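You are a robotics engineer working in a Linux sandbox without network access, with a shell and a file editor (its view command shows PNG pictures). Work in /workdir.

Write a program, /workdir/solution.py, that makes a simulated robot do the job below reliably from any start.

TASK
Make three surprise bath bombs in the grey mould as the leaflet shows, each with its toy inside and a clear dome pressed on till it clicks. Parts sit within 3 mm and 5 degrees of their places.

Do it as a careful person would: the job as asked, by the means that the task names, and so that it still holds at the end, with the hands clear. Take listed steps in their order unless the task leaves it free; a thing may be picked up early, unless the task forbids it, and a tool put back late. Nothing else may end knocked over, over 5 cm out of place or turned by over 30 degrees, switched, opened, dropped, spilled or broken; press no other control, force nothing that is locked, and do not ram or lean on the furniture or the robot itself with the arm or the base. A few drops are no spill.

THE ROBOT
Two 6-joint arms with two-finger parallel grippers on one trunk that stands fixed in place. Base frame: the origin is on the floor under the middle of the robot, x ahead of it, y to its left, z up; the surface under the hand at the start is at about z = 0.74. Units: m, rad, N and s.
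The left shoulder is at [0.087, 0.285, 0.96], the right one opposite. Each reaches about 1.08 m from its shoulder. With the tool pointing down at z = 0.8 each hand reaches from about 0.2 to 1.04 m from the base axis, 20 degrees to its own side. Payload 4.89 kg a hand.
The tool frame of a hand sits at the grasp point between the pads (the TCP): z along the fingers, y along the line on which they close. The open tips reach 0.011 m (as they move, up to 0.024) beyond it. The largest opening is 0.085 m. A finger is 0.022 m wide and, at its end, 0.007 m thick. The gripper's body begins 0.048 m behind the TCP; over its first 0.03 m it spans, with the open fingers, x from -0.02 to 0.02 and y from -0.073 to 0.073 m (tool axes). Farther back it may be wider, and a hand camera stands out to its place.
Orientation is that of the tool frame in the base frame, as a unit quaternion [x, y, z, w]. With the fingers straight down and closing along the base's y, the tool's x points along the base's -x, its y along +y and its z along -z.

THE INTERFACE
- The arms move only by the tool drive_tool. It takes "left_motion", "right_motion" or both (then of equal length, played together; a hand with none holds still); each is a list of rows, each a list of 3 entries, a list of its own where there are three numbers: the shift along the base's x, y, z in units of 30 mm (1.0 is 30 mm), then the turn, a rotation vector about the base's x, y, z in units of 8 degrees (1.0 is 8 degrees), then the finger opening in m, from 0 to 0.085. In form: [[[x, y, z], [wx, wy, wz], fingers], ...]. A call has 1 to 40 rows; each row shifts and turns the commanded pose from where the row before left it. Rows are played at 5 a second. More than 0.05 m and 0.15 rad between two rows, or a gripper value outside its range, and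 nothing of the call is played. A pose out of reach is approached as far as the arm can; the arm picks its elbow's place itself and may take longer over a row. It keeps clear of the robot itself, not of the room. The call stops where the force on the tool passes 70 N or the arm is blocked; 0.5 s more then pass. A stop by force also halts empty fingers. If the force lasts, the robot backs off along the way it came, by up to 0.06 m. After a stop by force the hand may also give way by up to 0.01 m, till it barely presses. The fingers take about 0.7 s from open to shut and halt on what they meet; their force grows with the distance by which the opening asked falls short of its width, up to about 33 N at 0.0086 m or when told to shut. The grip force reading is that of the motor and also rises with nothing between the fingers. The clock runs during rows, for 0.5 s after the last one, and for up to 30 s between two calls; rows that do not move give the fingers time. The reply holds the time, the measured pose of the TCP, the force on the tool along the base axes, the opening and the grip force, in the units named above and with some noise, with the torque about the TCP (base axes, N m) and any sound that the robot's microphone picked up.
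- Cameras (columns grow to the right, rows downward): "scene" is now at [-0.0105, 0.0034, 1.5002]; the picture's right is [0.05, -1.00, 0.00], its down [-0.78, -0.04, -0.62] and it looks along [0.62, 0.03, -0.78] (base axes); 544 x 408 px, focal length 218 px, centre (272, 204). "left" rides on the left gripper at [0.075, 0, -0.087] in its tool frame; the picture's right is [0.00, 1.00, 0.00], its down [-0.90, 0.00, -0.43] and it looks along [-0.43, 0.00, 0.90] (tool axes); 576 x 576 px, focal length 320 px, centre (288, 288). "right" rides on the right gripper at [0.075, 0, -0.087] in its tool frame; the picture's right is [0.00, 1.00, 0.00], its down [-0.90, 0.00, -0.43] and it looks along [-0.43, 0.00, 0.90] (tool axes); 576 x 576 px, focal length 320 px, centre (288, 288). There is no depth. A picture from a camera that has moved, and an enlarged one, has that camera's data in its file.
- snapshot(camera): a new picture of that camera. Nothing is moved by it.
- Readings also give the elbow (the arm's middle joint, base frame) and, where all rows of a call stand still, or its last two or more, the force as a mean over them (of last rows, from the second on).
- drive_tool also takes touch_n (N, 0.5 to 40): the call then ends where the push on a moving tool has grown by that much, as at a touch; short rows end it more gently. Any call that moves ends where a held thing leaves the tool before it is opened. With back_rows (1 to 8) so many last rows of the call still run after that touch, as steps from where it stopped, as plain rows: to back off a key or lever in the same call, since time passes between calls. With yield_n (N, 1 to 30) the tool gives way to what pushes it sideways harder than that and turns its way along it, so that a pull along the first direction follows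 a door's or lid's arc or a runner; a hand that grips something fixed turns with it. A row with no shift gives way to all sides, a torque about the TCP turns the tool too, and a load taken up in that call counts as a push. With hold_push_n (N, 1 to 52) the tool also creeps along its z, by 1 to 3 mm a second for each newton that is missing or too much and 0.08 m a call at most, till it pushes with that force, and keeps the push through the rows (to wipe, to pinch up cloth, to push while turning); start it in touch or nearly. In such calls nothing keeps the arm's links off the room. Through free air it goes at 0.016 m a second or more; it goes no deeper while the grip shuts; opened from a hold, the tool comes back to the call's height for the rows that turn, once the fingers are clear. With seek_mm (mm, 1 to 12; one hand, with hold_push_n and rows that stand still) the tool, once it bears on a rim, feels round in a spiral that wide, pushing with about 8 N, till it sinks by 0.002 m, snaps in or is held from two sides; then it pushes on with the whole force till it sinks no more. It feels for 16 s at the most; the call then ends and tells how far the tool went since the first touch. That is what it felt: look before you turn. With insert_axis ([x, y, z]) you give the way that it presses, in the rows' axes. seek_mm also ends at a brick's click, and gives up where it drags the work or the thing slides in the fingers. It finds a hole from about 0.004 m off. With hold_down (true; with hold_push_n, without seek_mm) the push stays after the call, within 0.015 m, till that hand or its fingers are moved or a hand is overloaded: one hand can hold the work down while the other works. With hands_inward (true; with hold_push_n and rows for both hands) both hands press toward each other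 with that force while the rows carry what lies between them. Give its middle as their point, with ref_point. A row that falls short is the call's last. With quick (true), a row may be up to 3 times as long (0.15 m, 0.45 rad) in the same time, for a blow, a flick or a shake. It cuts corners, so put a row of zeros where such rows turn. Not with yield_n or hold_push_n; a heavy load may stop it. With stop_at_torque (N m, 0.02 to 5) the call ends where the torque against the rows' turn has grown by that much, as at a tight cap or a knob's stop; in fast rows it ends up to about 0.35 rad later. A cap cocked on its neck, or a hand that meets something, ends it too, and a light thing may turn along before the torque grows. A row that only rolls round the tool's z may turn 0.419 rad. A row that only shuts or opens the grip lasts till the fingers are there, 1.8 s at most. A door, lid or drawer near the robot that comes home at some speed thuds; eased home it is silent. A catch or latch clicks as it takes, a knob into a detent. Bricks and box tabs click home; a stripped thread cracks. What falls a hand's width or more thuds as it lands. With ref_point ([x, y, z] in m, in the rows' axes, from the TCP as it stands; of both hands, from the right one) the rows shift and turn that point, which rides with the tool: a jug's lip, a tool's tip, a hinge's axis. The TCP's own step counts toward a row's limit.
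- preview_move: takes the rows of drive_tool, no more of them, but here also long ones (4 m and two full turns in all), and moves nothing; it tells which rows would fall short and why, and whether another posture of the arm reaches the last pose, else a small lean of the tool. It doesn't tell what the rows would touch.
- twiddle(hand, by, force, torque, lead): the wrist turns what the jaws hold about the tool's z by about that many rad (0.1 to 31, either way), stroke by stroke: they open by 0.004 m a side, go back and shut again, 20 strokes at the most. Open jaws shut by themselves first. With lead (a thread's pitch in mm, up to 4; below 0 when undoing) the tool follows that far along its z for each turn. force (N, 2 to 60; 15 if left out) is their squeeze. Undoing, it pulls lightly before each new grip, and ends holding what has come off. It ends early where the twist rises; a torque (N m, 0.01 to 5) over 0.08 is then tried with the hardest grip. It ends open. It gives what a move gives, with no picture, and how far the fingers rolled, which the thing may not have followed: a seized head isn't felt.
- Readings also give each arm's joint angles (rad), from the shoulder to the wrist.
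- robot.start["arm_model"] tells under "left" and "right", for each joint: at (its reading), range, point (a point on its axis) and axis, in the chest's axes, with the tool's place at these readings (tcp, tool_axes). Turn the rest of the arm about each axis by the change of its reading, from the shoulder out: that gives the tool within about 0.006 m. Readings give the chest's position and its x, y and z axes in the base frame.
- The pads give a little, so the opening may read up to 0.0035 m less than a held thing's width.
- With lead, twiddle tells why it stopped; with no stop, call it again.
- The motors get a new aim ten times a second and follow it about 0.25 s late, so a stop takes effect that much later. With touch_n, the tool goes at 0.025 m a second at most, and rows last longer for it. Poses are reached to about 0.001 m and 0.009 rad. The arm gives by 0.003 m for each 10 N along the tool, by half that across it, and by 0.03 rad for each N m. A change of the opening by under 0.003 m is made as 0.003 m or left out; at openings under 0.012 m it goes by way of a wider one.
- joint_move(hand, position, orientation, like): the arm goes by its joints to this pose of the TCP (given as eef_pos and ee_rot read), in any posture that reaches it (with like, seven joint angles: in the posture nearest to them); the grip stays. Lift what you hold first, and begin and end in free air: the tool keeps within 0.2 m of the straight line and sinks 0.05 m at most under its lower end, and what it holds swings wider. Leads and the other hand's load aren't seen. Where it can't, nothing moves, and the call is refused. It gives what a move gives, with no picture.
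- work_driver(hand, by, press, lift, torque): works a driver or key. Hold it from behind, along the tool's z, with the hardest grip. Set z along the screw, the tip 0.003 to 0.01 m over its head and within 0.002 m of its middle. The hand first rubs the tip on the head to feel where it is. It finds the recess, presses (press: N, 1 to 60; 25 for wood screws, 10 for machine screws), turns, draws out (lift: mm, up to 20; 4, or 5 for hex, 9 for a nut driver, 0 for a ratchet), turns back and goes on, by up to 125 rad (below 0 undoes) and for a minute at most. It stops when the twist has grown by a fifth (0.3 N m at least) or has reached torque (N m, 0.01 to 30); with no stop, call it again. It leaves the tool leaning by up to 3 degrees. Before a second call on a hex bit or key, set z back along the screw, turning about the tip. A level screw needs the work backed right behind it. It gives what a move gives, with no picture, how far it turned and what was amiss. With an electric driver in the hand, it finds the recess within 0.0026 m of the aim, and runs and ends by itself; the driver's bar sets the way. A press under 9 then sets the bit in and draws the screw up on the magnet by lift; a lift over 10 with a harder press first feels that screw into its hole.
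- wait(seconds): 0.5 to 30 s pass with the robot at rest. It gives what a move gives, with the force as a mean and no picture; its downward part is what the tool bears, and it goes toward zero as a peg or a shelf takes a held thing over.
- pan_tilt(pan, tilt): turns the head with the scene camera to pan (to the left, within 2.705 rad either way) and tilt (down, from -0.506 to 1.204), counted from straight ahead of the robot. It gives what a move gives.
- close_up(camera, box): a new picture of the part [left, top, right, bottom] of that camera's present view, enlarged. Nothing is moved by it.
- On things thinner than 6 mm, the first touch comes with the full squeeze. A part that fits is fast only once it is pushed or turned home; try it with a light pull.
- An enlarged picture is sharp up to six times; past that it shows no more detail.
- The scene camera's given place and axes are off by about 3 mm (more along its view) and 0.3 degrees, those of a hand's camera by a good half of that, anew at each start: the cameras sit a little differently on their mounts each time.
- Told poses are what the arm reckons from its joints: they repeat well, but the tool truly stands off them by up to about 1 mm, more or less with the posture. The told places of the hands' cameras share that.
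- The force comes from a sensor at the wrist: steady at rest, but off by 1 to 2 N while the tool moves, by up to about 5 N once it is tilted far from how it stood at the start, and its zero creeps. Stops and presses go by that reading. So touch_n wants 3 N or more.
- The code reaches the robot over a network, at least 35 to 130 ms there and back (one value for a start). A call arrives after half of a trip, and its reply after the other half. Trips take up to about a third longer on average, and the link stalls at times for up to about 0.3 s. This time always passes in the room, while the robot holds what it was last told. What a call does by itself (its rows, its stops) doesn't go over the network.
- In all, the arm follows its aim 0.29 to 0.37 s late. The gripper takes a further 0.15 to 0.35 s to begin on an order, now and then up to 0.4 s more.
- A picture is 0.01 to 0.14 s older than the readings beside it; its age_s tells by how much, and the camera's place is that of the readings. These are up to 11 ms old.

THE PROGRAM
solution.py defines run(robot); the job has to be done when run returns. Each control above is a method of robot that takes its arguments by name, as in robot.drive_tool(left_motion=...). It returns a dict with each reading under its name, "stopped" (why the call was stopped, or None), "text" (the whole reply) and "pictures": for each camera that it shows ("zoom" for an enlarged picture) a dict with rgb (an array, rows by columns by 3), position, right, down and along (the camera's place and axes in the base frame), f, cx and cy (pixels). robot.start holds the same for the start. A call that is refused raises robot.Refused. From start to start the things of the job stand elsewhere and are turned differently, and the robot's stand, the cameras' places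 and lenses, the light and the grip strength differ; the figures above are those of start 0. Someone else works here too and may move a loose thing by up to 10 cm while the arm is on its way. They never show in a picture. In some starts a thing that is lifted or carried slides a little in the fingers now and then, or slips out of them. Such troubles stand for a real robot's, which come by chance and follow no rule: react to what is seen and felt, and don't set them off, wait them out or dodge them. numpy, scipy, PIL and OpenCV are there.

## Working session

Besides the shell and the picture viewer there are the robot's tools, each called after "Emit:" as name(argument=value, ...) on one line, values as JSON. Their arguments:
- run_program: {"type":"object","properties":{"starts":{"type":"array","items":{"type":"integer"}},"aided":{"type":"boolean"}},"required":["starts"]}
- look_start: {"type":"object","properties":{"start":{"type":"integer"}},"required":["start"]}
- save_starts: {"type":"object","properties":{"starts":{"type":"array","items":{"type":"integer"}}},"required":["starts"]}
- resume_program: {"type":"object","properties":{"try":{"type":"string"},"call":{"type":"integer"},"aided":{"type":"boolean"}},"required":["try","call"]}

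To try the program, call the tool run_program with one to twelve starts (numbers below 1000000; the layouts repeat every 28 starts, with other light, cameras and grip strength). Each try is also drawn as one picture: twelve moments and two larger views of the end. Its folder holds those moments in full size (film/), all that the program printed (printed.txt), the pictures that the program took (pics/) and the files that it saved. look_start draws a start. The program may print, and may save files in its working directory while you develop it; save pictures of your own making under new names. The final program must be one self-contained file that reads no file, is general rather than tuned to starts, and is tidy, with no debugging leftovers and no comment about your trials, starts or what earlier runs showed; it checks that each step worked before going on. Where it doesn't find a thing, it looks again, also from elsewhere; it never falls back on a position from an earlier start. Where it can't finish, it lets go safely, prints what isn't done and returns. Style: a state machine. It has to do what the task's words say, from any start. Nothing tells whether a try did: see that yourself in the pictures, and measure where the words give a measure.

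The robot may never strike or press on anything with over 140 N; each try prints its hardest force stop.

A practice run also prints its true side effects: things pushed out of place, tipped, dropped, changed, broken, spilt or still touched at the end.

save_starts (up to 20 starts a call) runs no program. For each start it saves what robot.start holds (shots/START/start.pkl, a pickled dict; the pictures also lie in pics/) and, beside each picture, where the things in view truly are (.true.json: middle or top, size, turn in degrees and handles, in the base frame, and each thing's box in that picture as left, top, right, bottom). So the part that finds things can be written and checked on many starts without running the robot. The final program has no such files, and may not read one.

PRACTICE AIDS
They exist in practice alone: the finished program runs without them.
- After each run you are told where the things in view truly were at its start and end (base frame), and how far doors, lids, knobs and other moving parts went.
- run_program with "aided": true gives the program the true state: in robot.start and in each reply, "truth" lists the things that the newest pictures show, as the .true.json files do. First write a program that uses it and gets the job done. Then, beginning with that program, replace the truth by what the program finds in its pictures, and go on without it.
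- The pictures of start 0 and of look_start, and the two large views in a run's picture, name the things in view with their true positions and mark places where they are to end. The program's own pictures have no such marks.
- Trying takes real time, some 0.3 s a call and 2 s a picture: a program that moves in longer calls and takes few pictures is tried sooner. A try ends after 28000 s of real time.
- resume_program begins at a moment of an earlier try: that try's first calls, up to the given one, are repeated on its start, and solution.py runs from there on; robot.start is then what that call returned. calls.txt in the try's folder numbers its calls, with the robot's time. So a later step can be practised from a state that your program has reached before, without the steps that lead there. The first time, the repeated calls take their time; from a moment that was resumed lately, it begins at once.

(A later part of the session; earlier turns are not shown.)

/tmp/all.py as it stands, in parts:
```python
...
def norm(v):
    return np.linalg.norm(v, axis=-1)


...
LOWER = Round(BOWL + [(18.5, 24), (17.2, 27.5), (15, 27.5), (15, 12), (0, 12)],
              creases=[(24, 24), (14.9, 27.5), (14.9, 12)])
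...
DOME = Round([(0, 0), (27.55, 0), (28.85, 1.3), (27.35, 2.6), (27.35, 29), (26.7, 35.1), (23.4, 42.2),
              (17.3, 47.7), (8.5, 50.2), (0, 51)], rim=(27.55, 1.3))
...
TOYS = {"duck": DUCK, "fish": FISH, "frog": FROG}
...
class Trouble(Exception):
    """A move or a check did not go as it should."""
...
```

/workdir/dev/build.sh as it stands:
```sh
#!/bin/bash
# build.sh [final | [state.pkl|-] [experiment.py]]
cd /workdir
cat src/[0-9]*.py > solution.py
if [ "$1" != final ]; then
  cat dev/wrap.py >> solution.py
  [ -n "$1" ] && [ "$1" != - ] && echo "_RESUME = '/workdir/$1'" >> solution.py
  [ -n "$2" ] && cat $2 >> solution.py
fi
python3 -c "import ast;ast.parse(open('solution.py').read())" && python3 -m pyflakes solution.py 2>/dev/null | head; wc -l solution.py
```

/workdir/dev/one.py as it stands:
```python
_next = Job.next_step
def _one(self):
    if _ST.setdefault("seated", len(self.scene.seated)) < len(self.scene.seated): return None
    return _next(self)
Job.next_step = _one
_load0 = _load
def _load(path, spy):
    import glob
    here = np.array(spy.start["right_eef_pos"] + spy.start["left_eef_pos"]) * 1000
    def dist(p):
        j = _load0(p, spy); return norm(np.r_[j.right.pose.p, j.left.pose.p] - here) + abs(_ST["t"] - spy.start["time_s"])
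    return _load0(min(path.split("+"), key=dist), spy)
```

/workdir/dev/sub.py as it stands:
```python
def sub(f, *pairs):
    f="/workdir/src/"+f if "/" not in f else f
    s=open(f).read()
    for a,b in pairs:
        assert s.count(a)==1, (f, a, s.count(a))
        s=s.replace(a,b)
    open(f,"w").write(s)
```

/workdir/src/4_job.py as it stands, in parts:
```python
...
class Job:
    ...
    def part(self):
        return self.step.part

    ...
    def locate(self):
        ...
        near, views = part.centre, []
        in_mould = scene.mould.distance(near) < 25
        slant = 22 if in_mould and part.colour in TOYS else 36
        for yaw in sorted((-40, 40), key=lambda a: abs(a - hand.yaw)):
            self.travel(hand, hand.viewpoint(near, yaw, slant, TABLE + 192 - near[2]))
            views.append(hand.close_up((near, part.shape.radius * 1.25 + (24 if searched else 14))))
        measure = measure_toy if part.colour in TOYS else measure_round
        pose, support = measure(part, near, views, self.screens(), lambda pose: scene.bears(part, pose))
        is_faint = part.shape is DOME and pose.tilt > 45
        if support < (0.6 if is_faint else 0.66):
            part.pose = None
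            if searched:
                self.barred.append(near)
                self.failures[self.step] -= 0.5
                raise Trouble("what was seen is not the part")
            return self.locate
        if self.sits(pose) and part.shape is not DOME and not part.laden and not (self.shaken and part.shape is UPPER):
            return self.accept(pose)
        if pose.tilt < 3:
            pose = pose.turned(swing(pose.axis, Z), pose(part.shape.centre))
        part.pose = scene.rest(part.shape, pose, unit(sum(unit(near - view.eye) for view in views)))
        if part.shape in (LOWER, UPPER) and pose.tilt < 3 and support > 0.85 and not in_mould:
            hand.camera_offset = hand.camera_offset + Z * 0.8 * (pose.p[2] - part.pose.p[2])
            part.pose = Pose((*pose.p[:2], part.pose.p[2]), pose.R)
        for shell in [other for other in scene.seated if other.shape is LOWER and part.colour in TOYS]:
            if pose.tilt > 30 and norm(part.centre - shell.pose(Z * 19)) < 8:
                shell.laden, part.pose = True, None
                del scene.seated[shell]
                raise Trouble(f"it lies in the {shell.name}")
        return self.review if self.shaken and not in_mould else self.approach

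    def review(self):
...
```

```bash
cd /workdir; cat > /tmp/ed.py <<'EOF'
import sys; sys.path.insert(0,'dev')
from sub import sub
sub('4_job.py',
('''        for shell in [other for other in scene.seated if other.shape is LOWER and part.colour in TOYS]:
            if pose.tilt > 30 and norm(part.centre - shell.pose(Z * 19)) < 8:
                shell.laden, part.pose = True, None
                del scene.seated[shell]
                raise Trouble(f"it lies in the {shell.name}")
''',''),
('''        is_faint = part.shape is DOME and pose.tilt > 45
''','''        for shell in [other for other in scene.seated if other.shape is LOWER and part.colour in TOYS]:
            if pose.tilt > 30 and support > 0.55 and norm(pose(part.shape.centre) - shell.pose(Z * 21)) < 8:
                shell.laden, part.pose = True, None
                del scene.seated[shell]
                raise Trouble(f"it lies in the {shell.name}")
        is_faint = part.shape is DOME and pose.tilt > 45
'''))
EOF
python3 /tmp/ed.py; for x in "234 frog: DROP" "234 pink cup: DROP" "227 blue cup: DROP" "235 green cup: DROP" "233 fish: DROP" "226 lies in" "228 pink cup: DROP"; do r=${x%% *}; grep "${x#* }" runs/067_start$r/log.txt | cut -c1-90; done; ls runs/067_start234/state_{215,4??}.pkl runs/067_start227/state_725.pkl runs/067_start235/state_439.pkl runs/067_start233/state_173.pkl runs/067_start228/state_444.pkl | tr '\n' ' '; sed -n 213,217p runs/067_start234/calls.txt | cut -c1-100
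```

```text
 416 #215 PRINT frog: DROP at [621.  -1. 845.]
 960 #464 PRINT dome for the pink cup: DROP at [ 620. -161.  845.]
1576 #725 PRINT dome for the blue cup: DROP at [664. -58. 846.]
 875 #439 PRINT dome for the green cup: DROP at [ 730. -174.  846.]
 313 #152 PRINT fish: DROP at [ 589. -121.  844.]
1187 #550 PRINT fish: it lies in the blue lower shell
 946 #444 PRINT dome for the pink cup: DROP at [719. -79. 845.]
runs/067_start227/state_725.pkl runs/067_start228/state_444.pkl runs/067_start233/state_173.pkl runs/067_start234/state_215.pkl runs/067_start234/state_416.pkl runs/067_start234/state_421.pkl runs/067_start234/state_446.pkl runs/067_start234/state_464.pkl runs/067_start234/state_475.pkl runs/067_start234/state_493.pkl runs/067_start235/state_439.pkl 213 414.1 s snapshot
214 414.3 s close_up
215 415.9 s drive_tool
216 418.5 s drive_tool
217 421.8 s drive_tool
```

```bash
cd /workdir; dev/build.sh runs/067_start234/state_215.pkl+/workdir/runs/067_start234/state_464.pkl+/workdir/runs/067_start227/state_725.pkl+/workdir/runs/067_start235/state_439.pkl+/workdir/runs/067_start233/state_173.pkl+/workdir/runs/067_start228/state_444.pkl dev/one.py
```

```text
1963 solution.py
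```

Emit:
resume_program(try="067_start234", call=215, aided=true)

```text
start 234: the program ran to its end; ended at 772 s after 166 calls; force stops 0; side effects: none; picture: runs/068_start234/film.png
truly, at the start (base frame, m): three cup mould middle [0.625, -0.081, 0.749], turned 90.0 degrees; lower shell middle [0.575, 0.15, 0.761], turned -90.0 degrees; tiny toy duck middle [0.599, -0.377, 0.758], turned 139.0 degrees; upper shell middle [0.663, 0.172, 0.759], turned 176.0 degrees; lower shell middle [0.521, 0.334, 0.761], turned -48.0 degrees; tiny toy fish middle [0.562, -0.334, 0.758], turned 73.0 degrees; upper shell middle [0.664, 0.091, 0.757], turned -126.0 degrees; lower shell middle [0.563, 0.219, 0.761], turned 163.0 degrees; tiny toy frog middle [0.552, -0.398, 0.758], turned -166.0 degrees; upper shell middle [0.665, 0.32, 0.759], turned -90.0 degrees; mould dome middle [0.66, -0.267, 0.773], turned -90.0 degrees; mould dome middle [0.66, -0.355, 0.773], turned -90.0 degrees; mould dome middle [0.668, -0.456, 0.773], turned -58.0 degrees; shell board middle [0.62, 0.235, 0.744], turned -90.0 degrees; kitchen scale tare button middle [0.767, 0.34, 0.759], slid to -0.0 (shut 0.0, open 0.002); toy and dome board middle [0.62, -0.355, 0.744], turned -90.0 degrees
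truly, at the end (base frame, m): three cup mould middle [0.625, -0.081, 0.749], turned 90.0 degrees; lower shell middle [0.619, -0.161, 0.761], turned -75.0 degrees; tiny toy duck middle [0.619, -0.161, 0.77], turned 59.0 degrees; upper shell middle [0.663, 0.172, 0.759], turned 176.0 degrees; lower shell middle [0.619, -0.081, 0.761], turned -79.0 degrees; tiny toy fish middle [0.619, -0.081, 0.77], turned 60.0 degrees; upper shell middle [0.664, 0.091, 0.757], turned -126.0 degrees; lower shell middle [0.619, -0.002, 0.761], turned -134.0 degrees; tiny toy frog middle [0.619, -0.001, 0.77], turned 57.0 degrees; upper shell middle [0.665, 0.32, 0.759], turned -90.0 degrees; mould dome middle [0.66, -0.267, 0.773], turned -90.0 degrees; mould dome middle [0.66, -0.355, 0.773], turned -90.0 degrees; mould dome middle [0.668, -0.456, 0.773], turned -58.0 degrees; leaflet middle [0.832, -0.06, 0.873], turned -90.0 degrees; shell board middle [0.62, 0.235, 0.744], turned -90.0 degrees; toy and dome board middle [0.62, -0.355, 0.744], turned -90.0 degrees
truly, parts that move: kitchen scale tare button slides from 0 (shut) to 2 (open) mm: -0 at the start, -0 to -0 on the way, -0 at the end; lamp head turns from 0 (shut) to 45 (open) degrees: 0.2 at the start, 0.2 to 0.2 on the way, 0.2 at the end
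427 frog: it lies in the green lower shell
695 frog: it slipped out
772 VERDICT duck 0.0mm -1+0 | BAD [('U', None), ('D', None)] | fish 0.0mm +0+0 | BAD [('U', None), ('D', None)] | frog 0.0mm -3+0 | BAD [('U', None), ('D', None)]
```

Emit:
resume_program(try="067_start234", call=464, aided=true)

```text
start 234: the program ran to its end; ended at 1050 s after 45 calls; force stops 0; side effects: none; picture: runs/069_start234/film.png
truly, at the start (base frame, m): three cup mould middle [0.625, -0.081, 0.749], turned 90.0 degrees; lower shell middle [0.575, 0.15, 0.761], turned -90.0 degrees; tiny toy duck middle [0.599, -0.377, 0.758], turned 139.0 degrees; upper shell middle [0.663, 0.172, 0.759], turned 176.0 degrees; lower shell middle [0.521, 0.334, 0.761], turned -48.0 degrees; tiny toy fish middle [0.562, -0.334, 0.758], turned 73.0 degrees; upper shell middle [0.664, 0.091, 0.757], turned -126.0 degrees; lower shell middle [0.563, 0.219, 0.761], turned 163.0 degrees; tiny toy frog middle [0.552, -0.398, 0.758], turned -166.0 degrees; upper shell middle [0.665, 0.32, 0.759], turned -90.0 degrees; mould dome middle [0.66, -0.267, 0.773], turned -90.0 degrees; mould dome middle [0.66, -0.355, 0.773], turned -90.0 degrees; mould dome middle [0.668, -0.456, 0.773], turned -58.0 degrees; shell board middle [0.62, 0.235, 0.744], turned -90.0 degrees; kitchen scale tare button middle [0.767, 0.34, 0.759], slid to -0.0 (shut 0.0, open 0.002); toy and dome board middle [0.62, -0.355, 0.744], turned -90.0 degrees
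truly, at the end (base frame, m): three cup mould middle [0.625, -0.081, 0.749], turned 90.0 degrees; lower shell middle [0.619, -0.161, 0.761], turned -75.0 degrees; upper shell middle [0.618, -0.161, 0.783], turned 160.0 degrees; lower shell middle [0.619, -0.081, 0.761], turned -79.0 degrees; upper shell middle [0.62, -0.081, 0.783], turned -145.0 degrees; lower shell middle [0.619, -0.002, 0.761], turned 134.0 degrees; tiny toy frog middle [0.62, -0.004, 0.769], turned 38.0 degrees; upper shell middle [0.665, 0.32, 0.759], turned -90.0 degrees; mould dome middle [0.66, -0.267, 0.773], turned -90.0 degrees; mould dome middle [0.66, -0.355, 0.773], turned -90.0 degrees; mould dome middle [0.619, -0.161, 0.778], turned 35.0 degrees; toy and dome board middle [0.62, -0.355, 0.744], turned -90.0 degrees; leaflet middle [0.832, -0.06, 0.873], turned -90.0 degrees; strip and cover board middle [0.67, -0.322, 0.558], turned -90.0 degrees; measuring jug middle [0.815, -0.475, 0.812], turned -90.0 degrees; shell board middle [0.62, 0.235, 0.744], turned -90.0 degrees
truly, parts that move: kitchen scale tare button slides from 0 (shut) to 2 (open) mm: -0 at the start, -0 to -0 on the way, -0 at the end; mould lid turns from 0 (shut) to 172 (open) degrees: -0 at the start, -0 to -0 on the way, -0 at the end; lamp head turns from 0 (shut) to 45 (open) degrees: 0.2 at the start, 0.2 to 0.2 on the way, 0.2 at the end
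1050 VERDICT BAD [('T', None), ('D', (np.float64(1.2603470409813875e-10), 778, 0, -55.0, 'e'))] | fish 0.0mm +0+0 | BAD [('D', None)] | frog 3.2mm -22+0 | BAD [('T', (np.float64(3.1622776601375673), 769, 92, -52.0, 'frog')), ('U', None), ('D', None)]
```

Emit:
resume_program(try="067_start227", call=725, aided=true)

```text
start 227: the program ran to its end; ended at 1890 s after 93 calls; force stops 0; side effects: none; picture: runs/070_start227/film.png
truly, at the start (base frame, m): three cup mould middle [0.629, -0.038, 0.749], turned -90.0 degrees; lower shell middle [0.567, 0.164, 0.761], turned -92.0 degrees; tiny toy duck middle [0.561, -0.415, 0.758], turned 27.0 degrees; upper shell middle [0.707, 0.25, 0.759], turned -126.0 degrees; lower shell middle [0.557, 0.317, 0.761], turned -101.0 degrees; tiny toy fish middle [0.5, -0.458, 0.748], turned 144.0 degrees; upper shell middle [0.665, 0.154, 0.759], turned 75.0 degrees; lower shell middle [0.57, 0.249, 0.761], turned -92.0 degrees; tiny toy frog middle [0.711, -0.441, 0.758], turned 113.0 degrees; upper shell middle [0.663, 0.331, 0.759], turned -92.0 degrees; mould dome middle [0.537, -0.29, 0.773], turned -41.0 degrees; mould dome middle [0.677, -0.36, 0.773], turned 58.0 degrees; mould dome middle [0.669, -0.245, 0.773], turned 172.0 degrees; shell board middle [0.615, 0.247, 0.744], turned -92.0 degrees; kitchen scale tare button middle [0.767, 0.34, 0.759], slid to -0.0 (shut 0.0, open 0.002); toy and dome board middle [0.616, -0.364, 0.744], turned -89.0 degrees
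truly, at the end (base frame, m): three cup mould middle [0.629, -0.038, 0.749], turned -90.0 degrees; lower shell middle [0.636, 0.041, 0.761], turned -92.0 degrees; upper shell middle [0.636, 0.041, 0.783], turned -141.0 degrees; lower shell middle [0.635, -0.037, 0.761], turned -86.0 degrees; upper shell middle [0.635, -0.037, 0.783], turned 104.0 degrees; lower shell middle [0.634, -0.118, 0.761], turned -135.0 degrees; upper shell middle [0.634, -0.118, 0.783], turned -121.0 degrees; mould dome middle [0.538, -0.29, 0.773], turned -41.0 degrees; mould dome middle [0.635, -0.038, 0.778], turned -92.0 degrees; mould dome middle [0.636, 0.042, 0.777], turned -150.0 degrees; leaflet middle [0.832, -0.06, 0.873], turned -90.0 degrees; shell board middle [0.615, 0.247, 0.744], turned -92.0 degrees; toy and dome board middle [0.617, -0.364, 0.744], turned -89.0 degrees; strip and cover board middle [0.67, -0.322, 0.558], turned -90.0 degrees; kitchen scale tare button middle [0.767, 0.34, 0.759], slid to -0.0 (shut 0.0, open 0.002)
truly, parts that move: kitchen scale tare button slides from 0 (shut) to 2 (open) mm: -0 at the start, -0 to -0 on the way, -0 at the end
1588 dome for the blue cup: what was seen is not the part
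1889 VERDICT duck 1.0mm +1+0 | fish 1.0mm -1+0 | BAD [('D', (np.float64(9.426126713352498e-12), 778, 0, -2.0, 'e'))] | frog 1.0mm +0+0 | BAD [('D', None)]
```

Emit:
resume_program(try="067_start235", call=439, aided=true)

```text
start 235: the program ran to its end; ended at 1025 s after 43 calls; force stops 0; side effects: none; picture: runs/071_start235/film.png
truly, at the start (base frame, m): three cup mould middle [0.714, -0.009, 0.749], turned -91.0 degrees; lower shell middle [0.593, 0.196, 0.761], turned 79.0 degrees; tiny toy duck middle [0.589, -0.405, 0.758], turned -57.0 degrees; upper shell middle [0.741, 0.276, 0.759], turned -30.0 degrees; lower shell middle [0.625, 0.37, 0.761], turned -90.0 degrees; tiny toy fish middle [0.781, -0.262, 0.75], turned -69.0 degrees; upper shell middle [0.694, 0.182, 0.759], turned 8.0 degrees; lower shell middle [0.574, 0.278, 0.761], turned -69.0 degrees; tiny toy frog middle [0.586, -0.14, 0.75], turned -175.0 degrees; upper shell middle [0.715, 0.37, 0.759], turned -90.0 degrees; mould dome middle [0.656, -0.187, 0.773], turned -6.0 degrees; mould dome middle [0.71, -0.305, 0.773], turned -90.0 degrees; mould dome middle [0.606, -0.328, 0.773], turned -177.0 degrees; toy and dome board middle [0.67, -0.305, 0.744], turned -90.0 degrees; shell board middle [0.67, 0.285, 0.744], turned -90.0 degrees; measuring jug middle [0.865, -0.425, 0.812], turned -90.0 degrees
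truly, at the end (base frame, m): three cup mould middle [0.714, -0.009, 0.749], turned -91.0 degrees; lower shell middle [0.721, 0.071, 0.761], turned 79.0 degrees; upper shell middle [0.721, 0.071, 0.783], turned -48.0 degrees; lower shell middle [0.719, -0.009, 0.761], turned -121.0 degrees; upper shell middle [0.719, -0.009, 0.783], turned 8.0 degrees; lower shell middle [0.719, -0.089, 0.761], turned -101.0 degrees; upper shell middle [0.718, -0.089, 0.783], turned -135.0 degrees; mould dome middle [0.721, 0.071, 0.777], turned 8.0 degrees; mould dome middle [0.718, -0.089, 0.778], turned -158.0 degrees; mould dome middle [0.72, -0.009, 0.777], turned -127.0 degrees; leaflet middle [0.882, -0.01, 0.873], turned -90.0 degrees; toy and dome board middle [0.67, -0.305, 0.744], turned -90.0 degrees; strip and cover board middle [0.72, -0.272, 0.558], turned -90.0 degrees; measuring jug middle [0.865, -0.425, 0.812], turned -90.0 degrees; shell board middle [0.67, 0.285, 0.744], turned -90.0 degrees; mould lid middle [1.082, 0.039, 0.774], turned to -0.0 degrees (shut 0.0, open 172.0)
truly, parts that move: kitchen scale tare button slides from 0 (shut) to 2 (open) mm: -0 at the start, -0 to -0 on the way, -0 at the end; mould lid turns from 0 (shut) to 172 (open) degrees: -0 at the start, -0 to -0 on the way, -0 at the end
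886 dome for the green cup: what was seen is not the part
1025 VERDICT duck 1.2mm +0+0 | fish 0.9mm +0+0 | frog 1.2mm +0+0 | BAD [('D', (np.float64(0.6099529251562593), 778, 0, -67.0, 'e'))]
```

Emit:
resume_program(try="067_start233", call=173, aided=true)

```text
start 233: the program ran to its end; ended at 534 s after 80 calls; force stops 0; side effects: none; picture: runs/072_start233/film.png
truly, at the start (base frame, m): three cup mould middle [0.566, -0.113, 0.749], turned 105.0 degrees; lower shell middle [0.54, 0.079, 0.761], turned 5.0 degrees; tiny toy duck middle [0.507, -0.273, 0.75], turned -2.0 degrees; upper shell middle [0.648, 0.177, 0.759], turned -90.0 degrees; lower shell middle [0.598, 0.259, 0.761], turned 11.0 degrees; tiny toy fish middle [0.539, -0.504, 0.758], turned 130.0 degrees; upper shell middle [0.724, 0.191, 0.759], turned 1.0 degrees; lower shell middle [0.571, 0.166, 0.761], turned 138.0 degrees; tiny toy frog middle [0.69, -0.251, 0.75], turned -44.0 degrees; upper shell middle [0.689, 0.057, 0.759], turned 90.0 degrees; mould dome middle [0.66, -0.317, 0.773], turned -90.0 degrees; mould dome middle [0.66, -0.405, 0.773], turned -90.0 degrees; mould dome middle [0.547, -0.377, 0.773], turned 133.0 degrees; shell board middle [0.62, 0.185, 0.744], turned -90.0 degrees; kitchen scale tare button middle [0.767, 0.29, 0.759], slid to -0.0 (shut 0.0, open 0.002); kitchen scale middle [0.853, 0.345, 0.749], turned -90.0 degrees
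truly, at the end (base frame, m): three cup mould middle [0.566, -0.113, 0.749], turned 105.0 degrees; lower shell middle [0.581, -0.191, 0.761], turned -26.0 degrees; tiny toy duck middle [0.58, -0.19, 0.77], turned 75.0 degrees; upper shell middle [0.648, 0.177, 0.759], turned -90.0 degrees; lower shell middle [0.56, -0.114, 0.761], turned -20.0 degrees; tiny toy fish middle [0.56, -0.114, 0.77], turned 75.0 degrees; upper shell middle [0.724, 0.191, 0.759], turned 1.0 degrees; lower shell middle [0.539, -0.037, 0.761], turned 124.0 degrees; upper shell middle [0.689, 0.057, 0.759], turned 90.0 degrees; mould dome middle [0.66, -0.317, 0.773], turned -90.0 degrees; mould dome middle [0.66, -0.405, 0.773], turned -90.0 degrees; leaflet middle [0.832, -0.11, 0.873], turned -90.0 degrees; shell board middle [0.62, 0.185, 0.744], turned -90.0 degrees; toy and dome board middle [0.62, -0.405, 0.744], turned -90.0 degrees; kitchen scale tare button middle [0.767, 0.29, 0.759], slid to -0.0 (shut 0.0, open 0.002); strip and cover board middle [0.67, -0.372, 0.558], turned -90.0 degrees
truly, parts that move: kitchen scale tare button slides from 0 (shut) to 2 (open) mm: -0 at the start, -0 to -0 on the way, -0 at the end
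533 VERDICT duck 2.0mm +0+0 | BAD [('U', None), ('D', None)] | fish 0.6mm +0+0 | BAD [('U', None), ('D', None)] | BAD [('T', None), ('U', None), ('D', None)]
```

Emit:
resume_program(try="067_start228", call=444, aided=true)

```text
start 228: the program ran to its end; ended at 1327 s after 130 calls; force stops 0; side effects: bomb toy2 on the floor; picture: runs/073_start228/film.png
truly, at the start (base frame, m): three cup mould middle [0.657, -0.004, 0.749], turned 119.0 degrees; lower shell middle [0.625, 0.2, 0.761], turned -90.0 degrees; tiny toy duck middle [0.731, -0.186, 0.758], turned -117.0 degrees; upper shell middle [0.763, 0.271, 0.759], turned 35.0 degrees; lower shell middle [0.59, 0.382, 0.761], turned 62.0 degrees; tiny toy fish middle [0.645, -0.253, 0.758], turned -2.0 degrees; upper shell middle [0.715, 0.2, 0.759], turned -90.0 degrees; lower shell middle [0.674, 0.293, 0.761], turned 67.0 degrees; tiny toy frog middle [0.566, -0.217, 0.758], turned 116.0 degrees; upper shell middle [0.703, 0.378, 0.759], turned 148.0 degrees; mould dome middle [0.539, -0.286, 0.768], turned -105.0 degrees; mould dome middle [0.752, -0.316, 0.773], turned -91.0 degrees; mould dome middle [0.702, -0.391, 0.773], turned -91.0 degrees; shell board middle [0.67, 0.285, 0.744], turned -90.0 degrees; kitchen scale tare button middle [0.817, 0.39, 0.759], slid to -0.0 (shut 0.0, open 0.002); kitchen scale middle [0.903, 0.445, 0.749], turned -90.0 degrees
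truly, at the end (base frame, m): three cup mould middle [0.657, -0.004, 0.749], turned 119.0 degrees; lower shell middle [0.691, -0.077, 0.761], turned -109.0 degrees; upper shell middle [0.691, -0.078, 0.783], turned 5.0 degrees; lower shell middle [0.653, -0.008, 0.761], turned 14.0 degrees; upper shell middle [0.653, -0.007, 0.783], turned -137.0 degrees; lower shell middle [0.614, 0.062, 0.761], turned 80.0 degrees; upper shell middle [0.703, 0.378, 0.759], turned 148.0 degrees; mould dome middle [0.69, -0.077, 0.778], turned 10.0 degrees; mould dome middle [0.752, -0.316, 0.773], turned -91.0 degrees; leaflet middle [0.883, -0.01, 0.873], turned -90.0 degrees; toy and dome board middle [0.664, -0.303, 0.744], turned -91.0 degrees; strip and cover board middle [0.72, -0.272, 0.558], turned -90.0 degrees; shell board middle [0.67, 0.285, 0.744], turned -90.0 degrees; measuring jug middle [0.865, -0.425, 0.812], turned -90.0 degrees; mould lid middle [1.082, 0.039, 0.774], turned to -0.0 degrees (shut 0.0, open 172.0); bath bomb mould middle [1.092, 0.03, 0.752], turned -40.0 degrees
truly, parts that move: kitchen scale tare button slides from 0 (shut) to 2 (open) mm: -0 at the start, -0 to -0 on the way, -0 at the end; mould lid turns from 0 (shut) to 172 (open) degrees: -0 at the start, -0 to -0 on the way, -0 at the end
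958 dome for the pink cup: what was seen is not the part
1075 dome for the pink cup: a finger met something
1118 dome for the pink cup: a finger met something
1159 dome for the pink cup: a finger met something
1326 VERDICT duck 1.2mm +0+0 | BAD [('D', (np.float64(0.5506381774155532), 778, 0, -109.0, 'e'))] | fish 0.8mm -1+0 | BAD [('D', None)] | BAD [('T', None), ('U', None), ('D', None)]
```

```bash
cd /workdir; ls; wc -l src/*.py; cat dev/build.sh; ls runs | tail -20; dev/build.sh; awk 'length>120' src/*.py | head
```

```text
data
dev
pics
runs
shots
solution.py
src
start0
  397 src/1_shapes.py
  398 src/2_vision.py
  474 src/3_hand.py
  545 src/4_job.py
 1814 total
#!/bin/bash
# build.sh [final | [state.pkl|-] [experiment.py]]
cd /workdir
cat src/[0-9]*.py > solution.py
if [ "$1" != final ]; then
  cat dev/wrap.py >> solution.py
  [ -n "$1" ] && [ "$1" != - ] && echo "_RESUME = '/workdir/$1'" >> solution.py
  [ -n "$2" ] && cat $2 >> solution.py
fi
python3 -c "import ast;ast.parse(open('solution.py').read())" && python3 -m pyflakes solution.py 2>/dev/null | head; wc -l solution.py
066_start207
066_start208
067_start226
067_start227
067_start228
067_start229
067_start230
067_start231
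067_start232
067_start233
067_start234
067_start235
067_start236
067_start237
068_start234
069_start234
070_start227
071_start235
072_start233
073_start228
1950 solution.py
```

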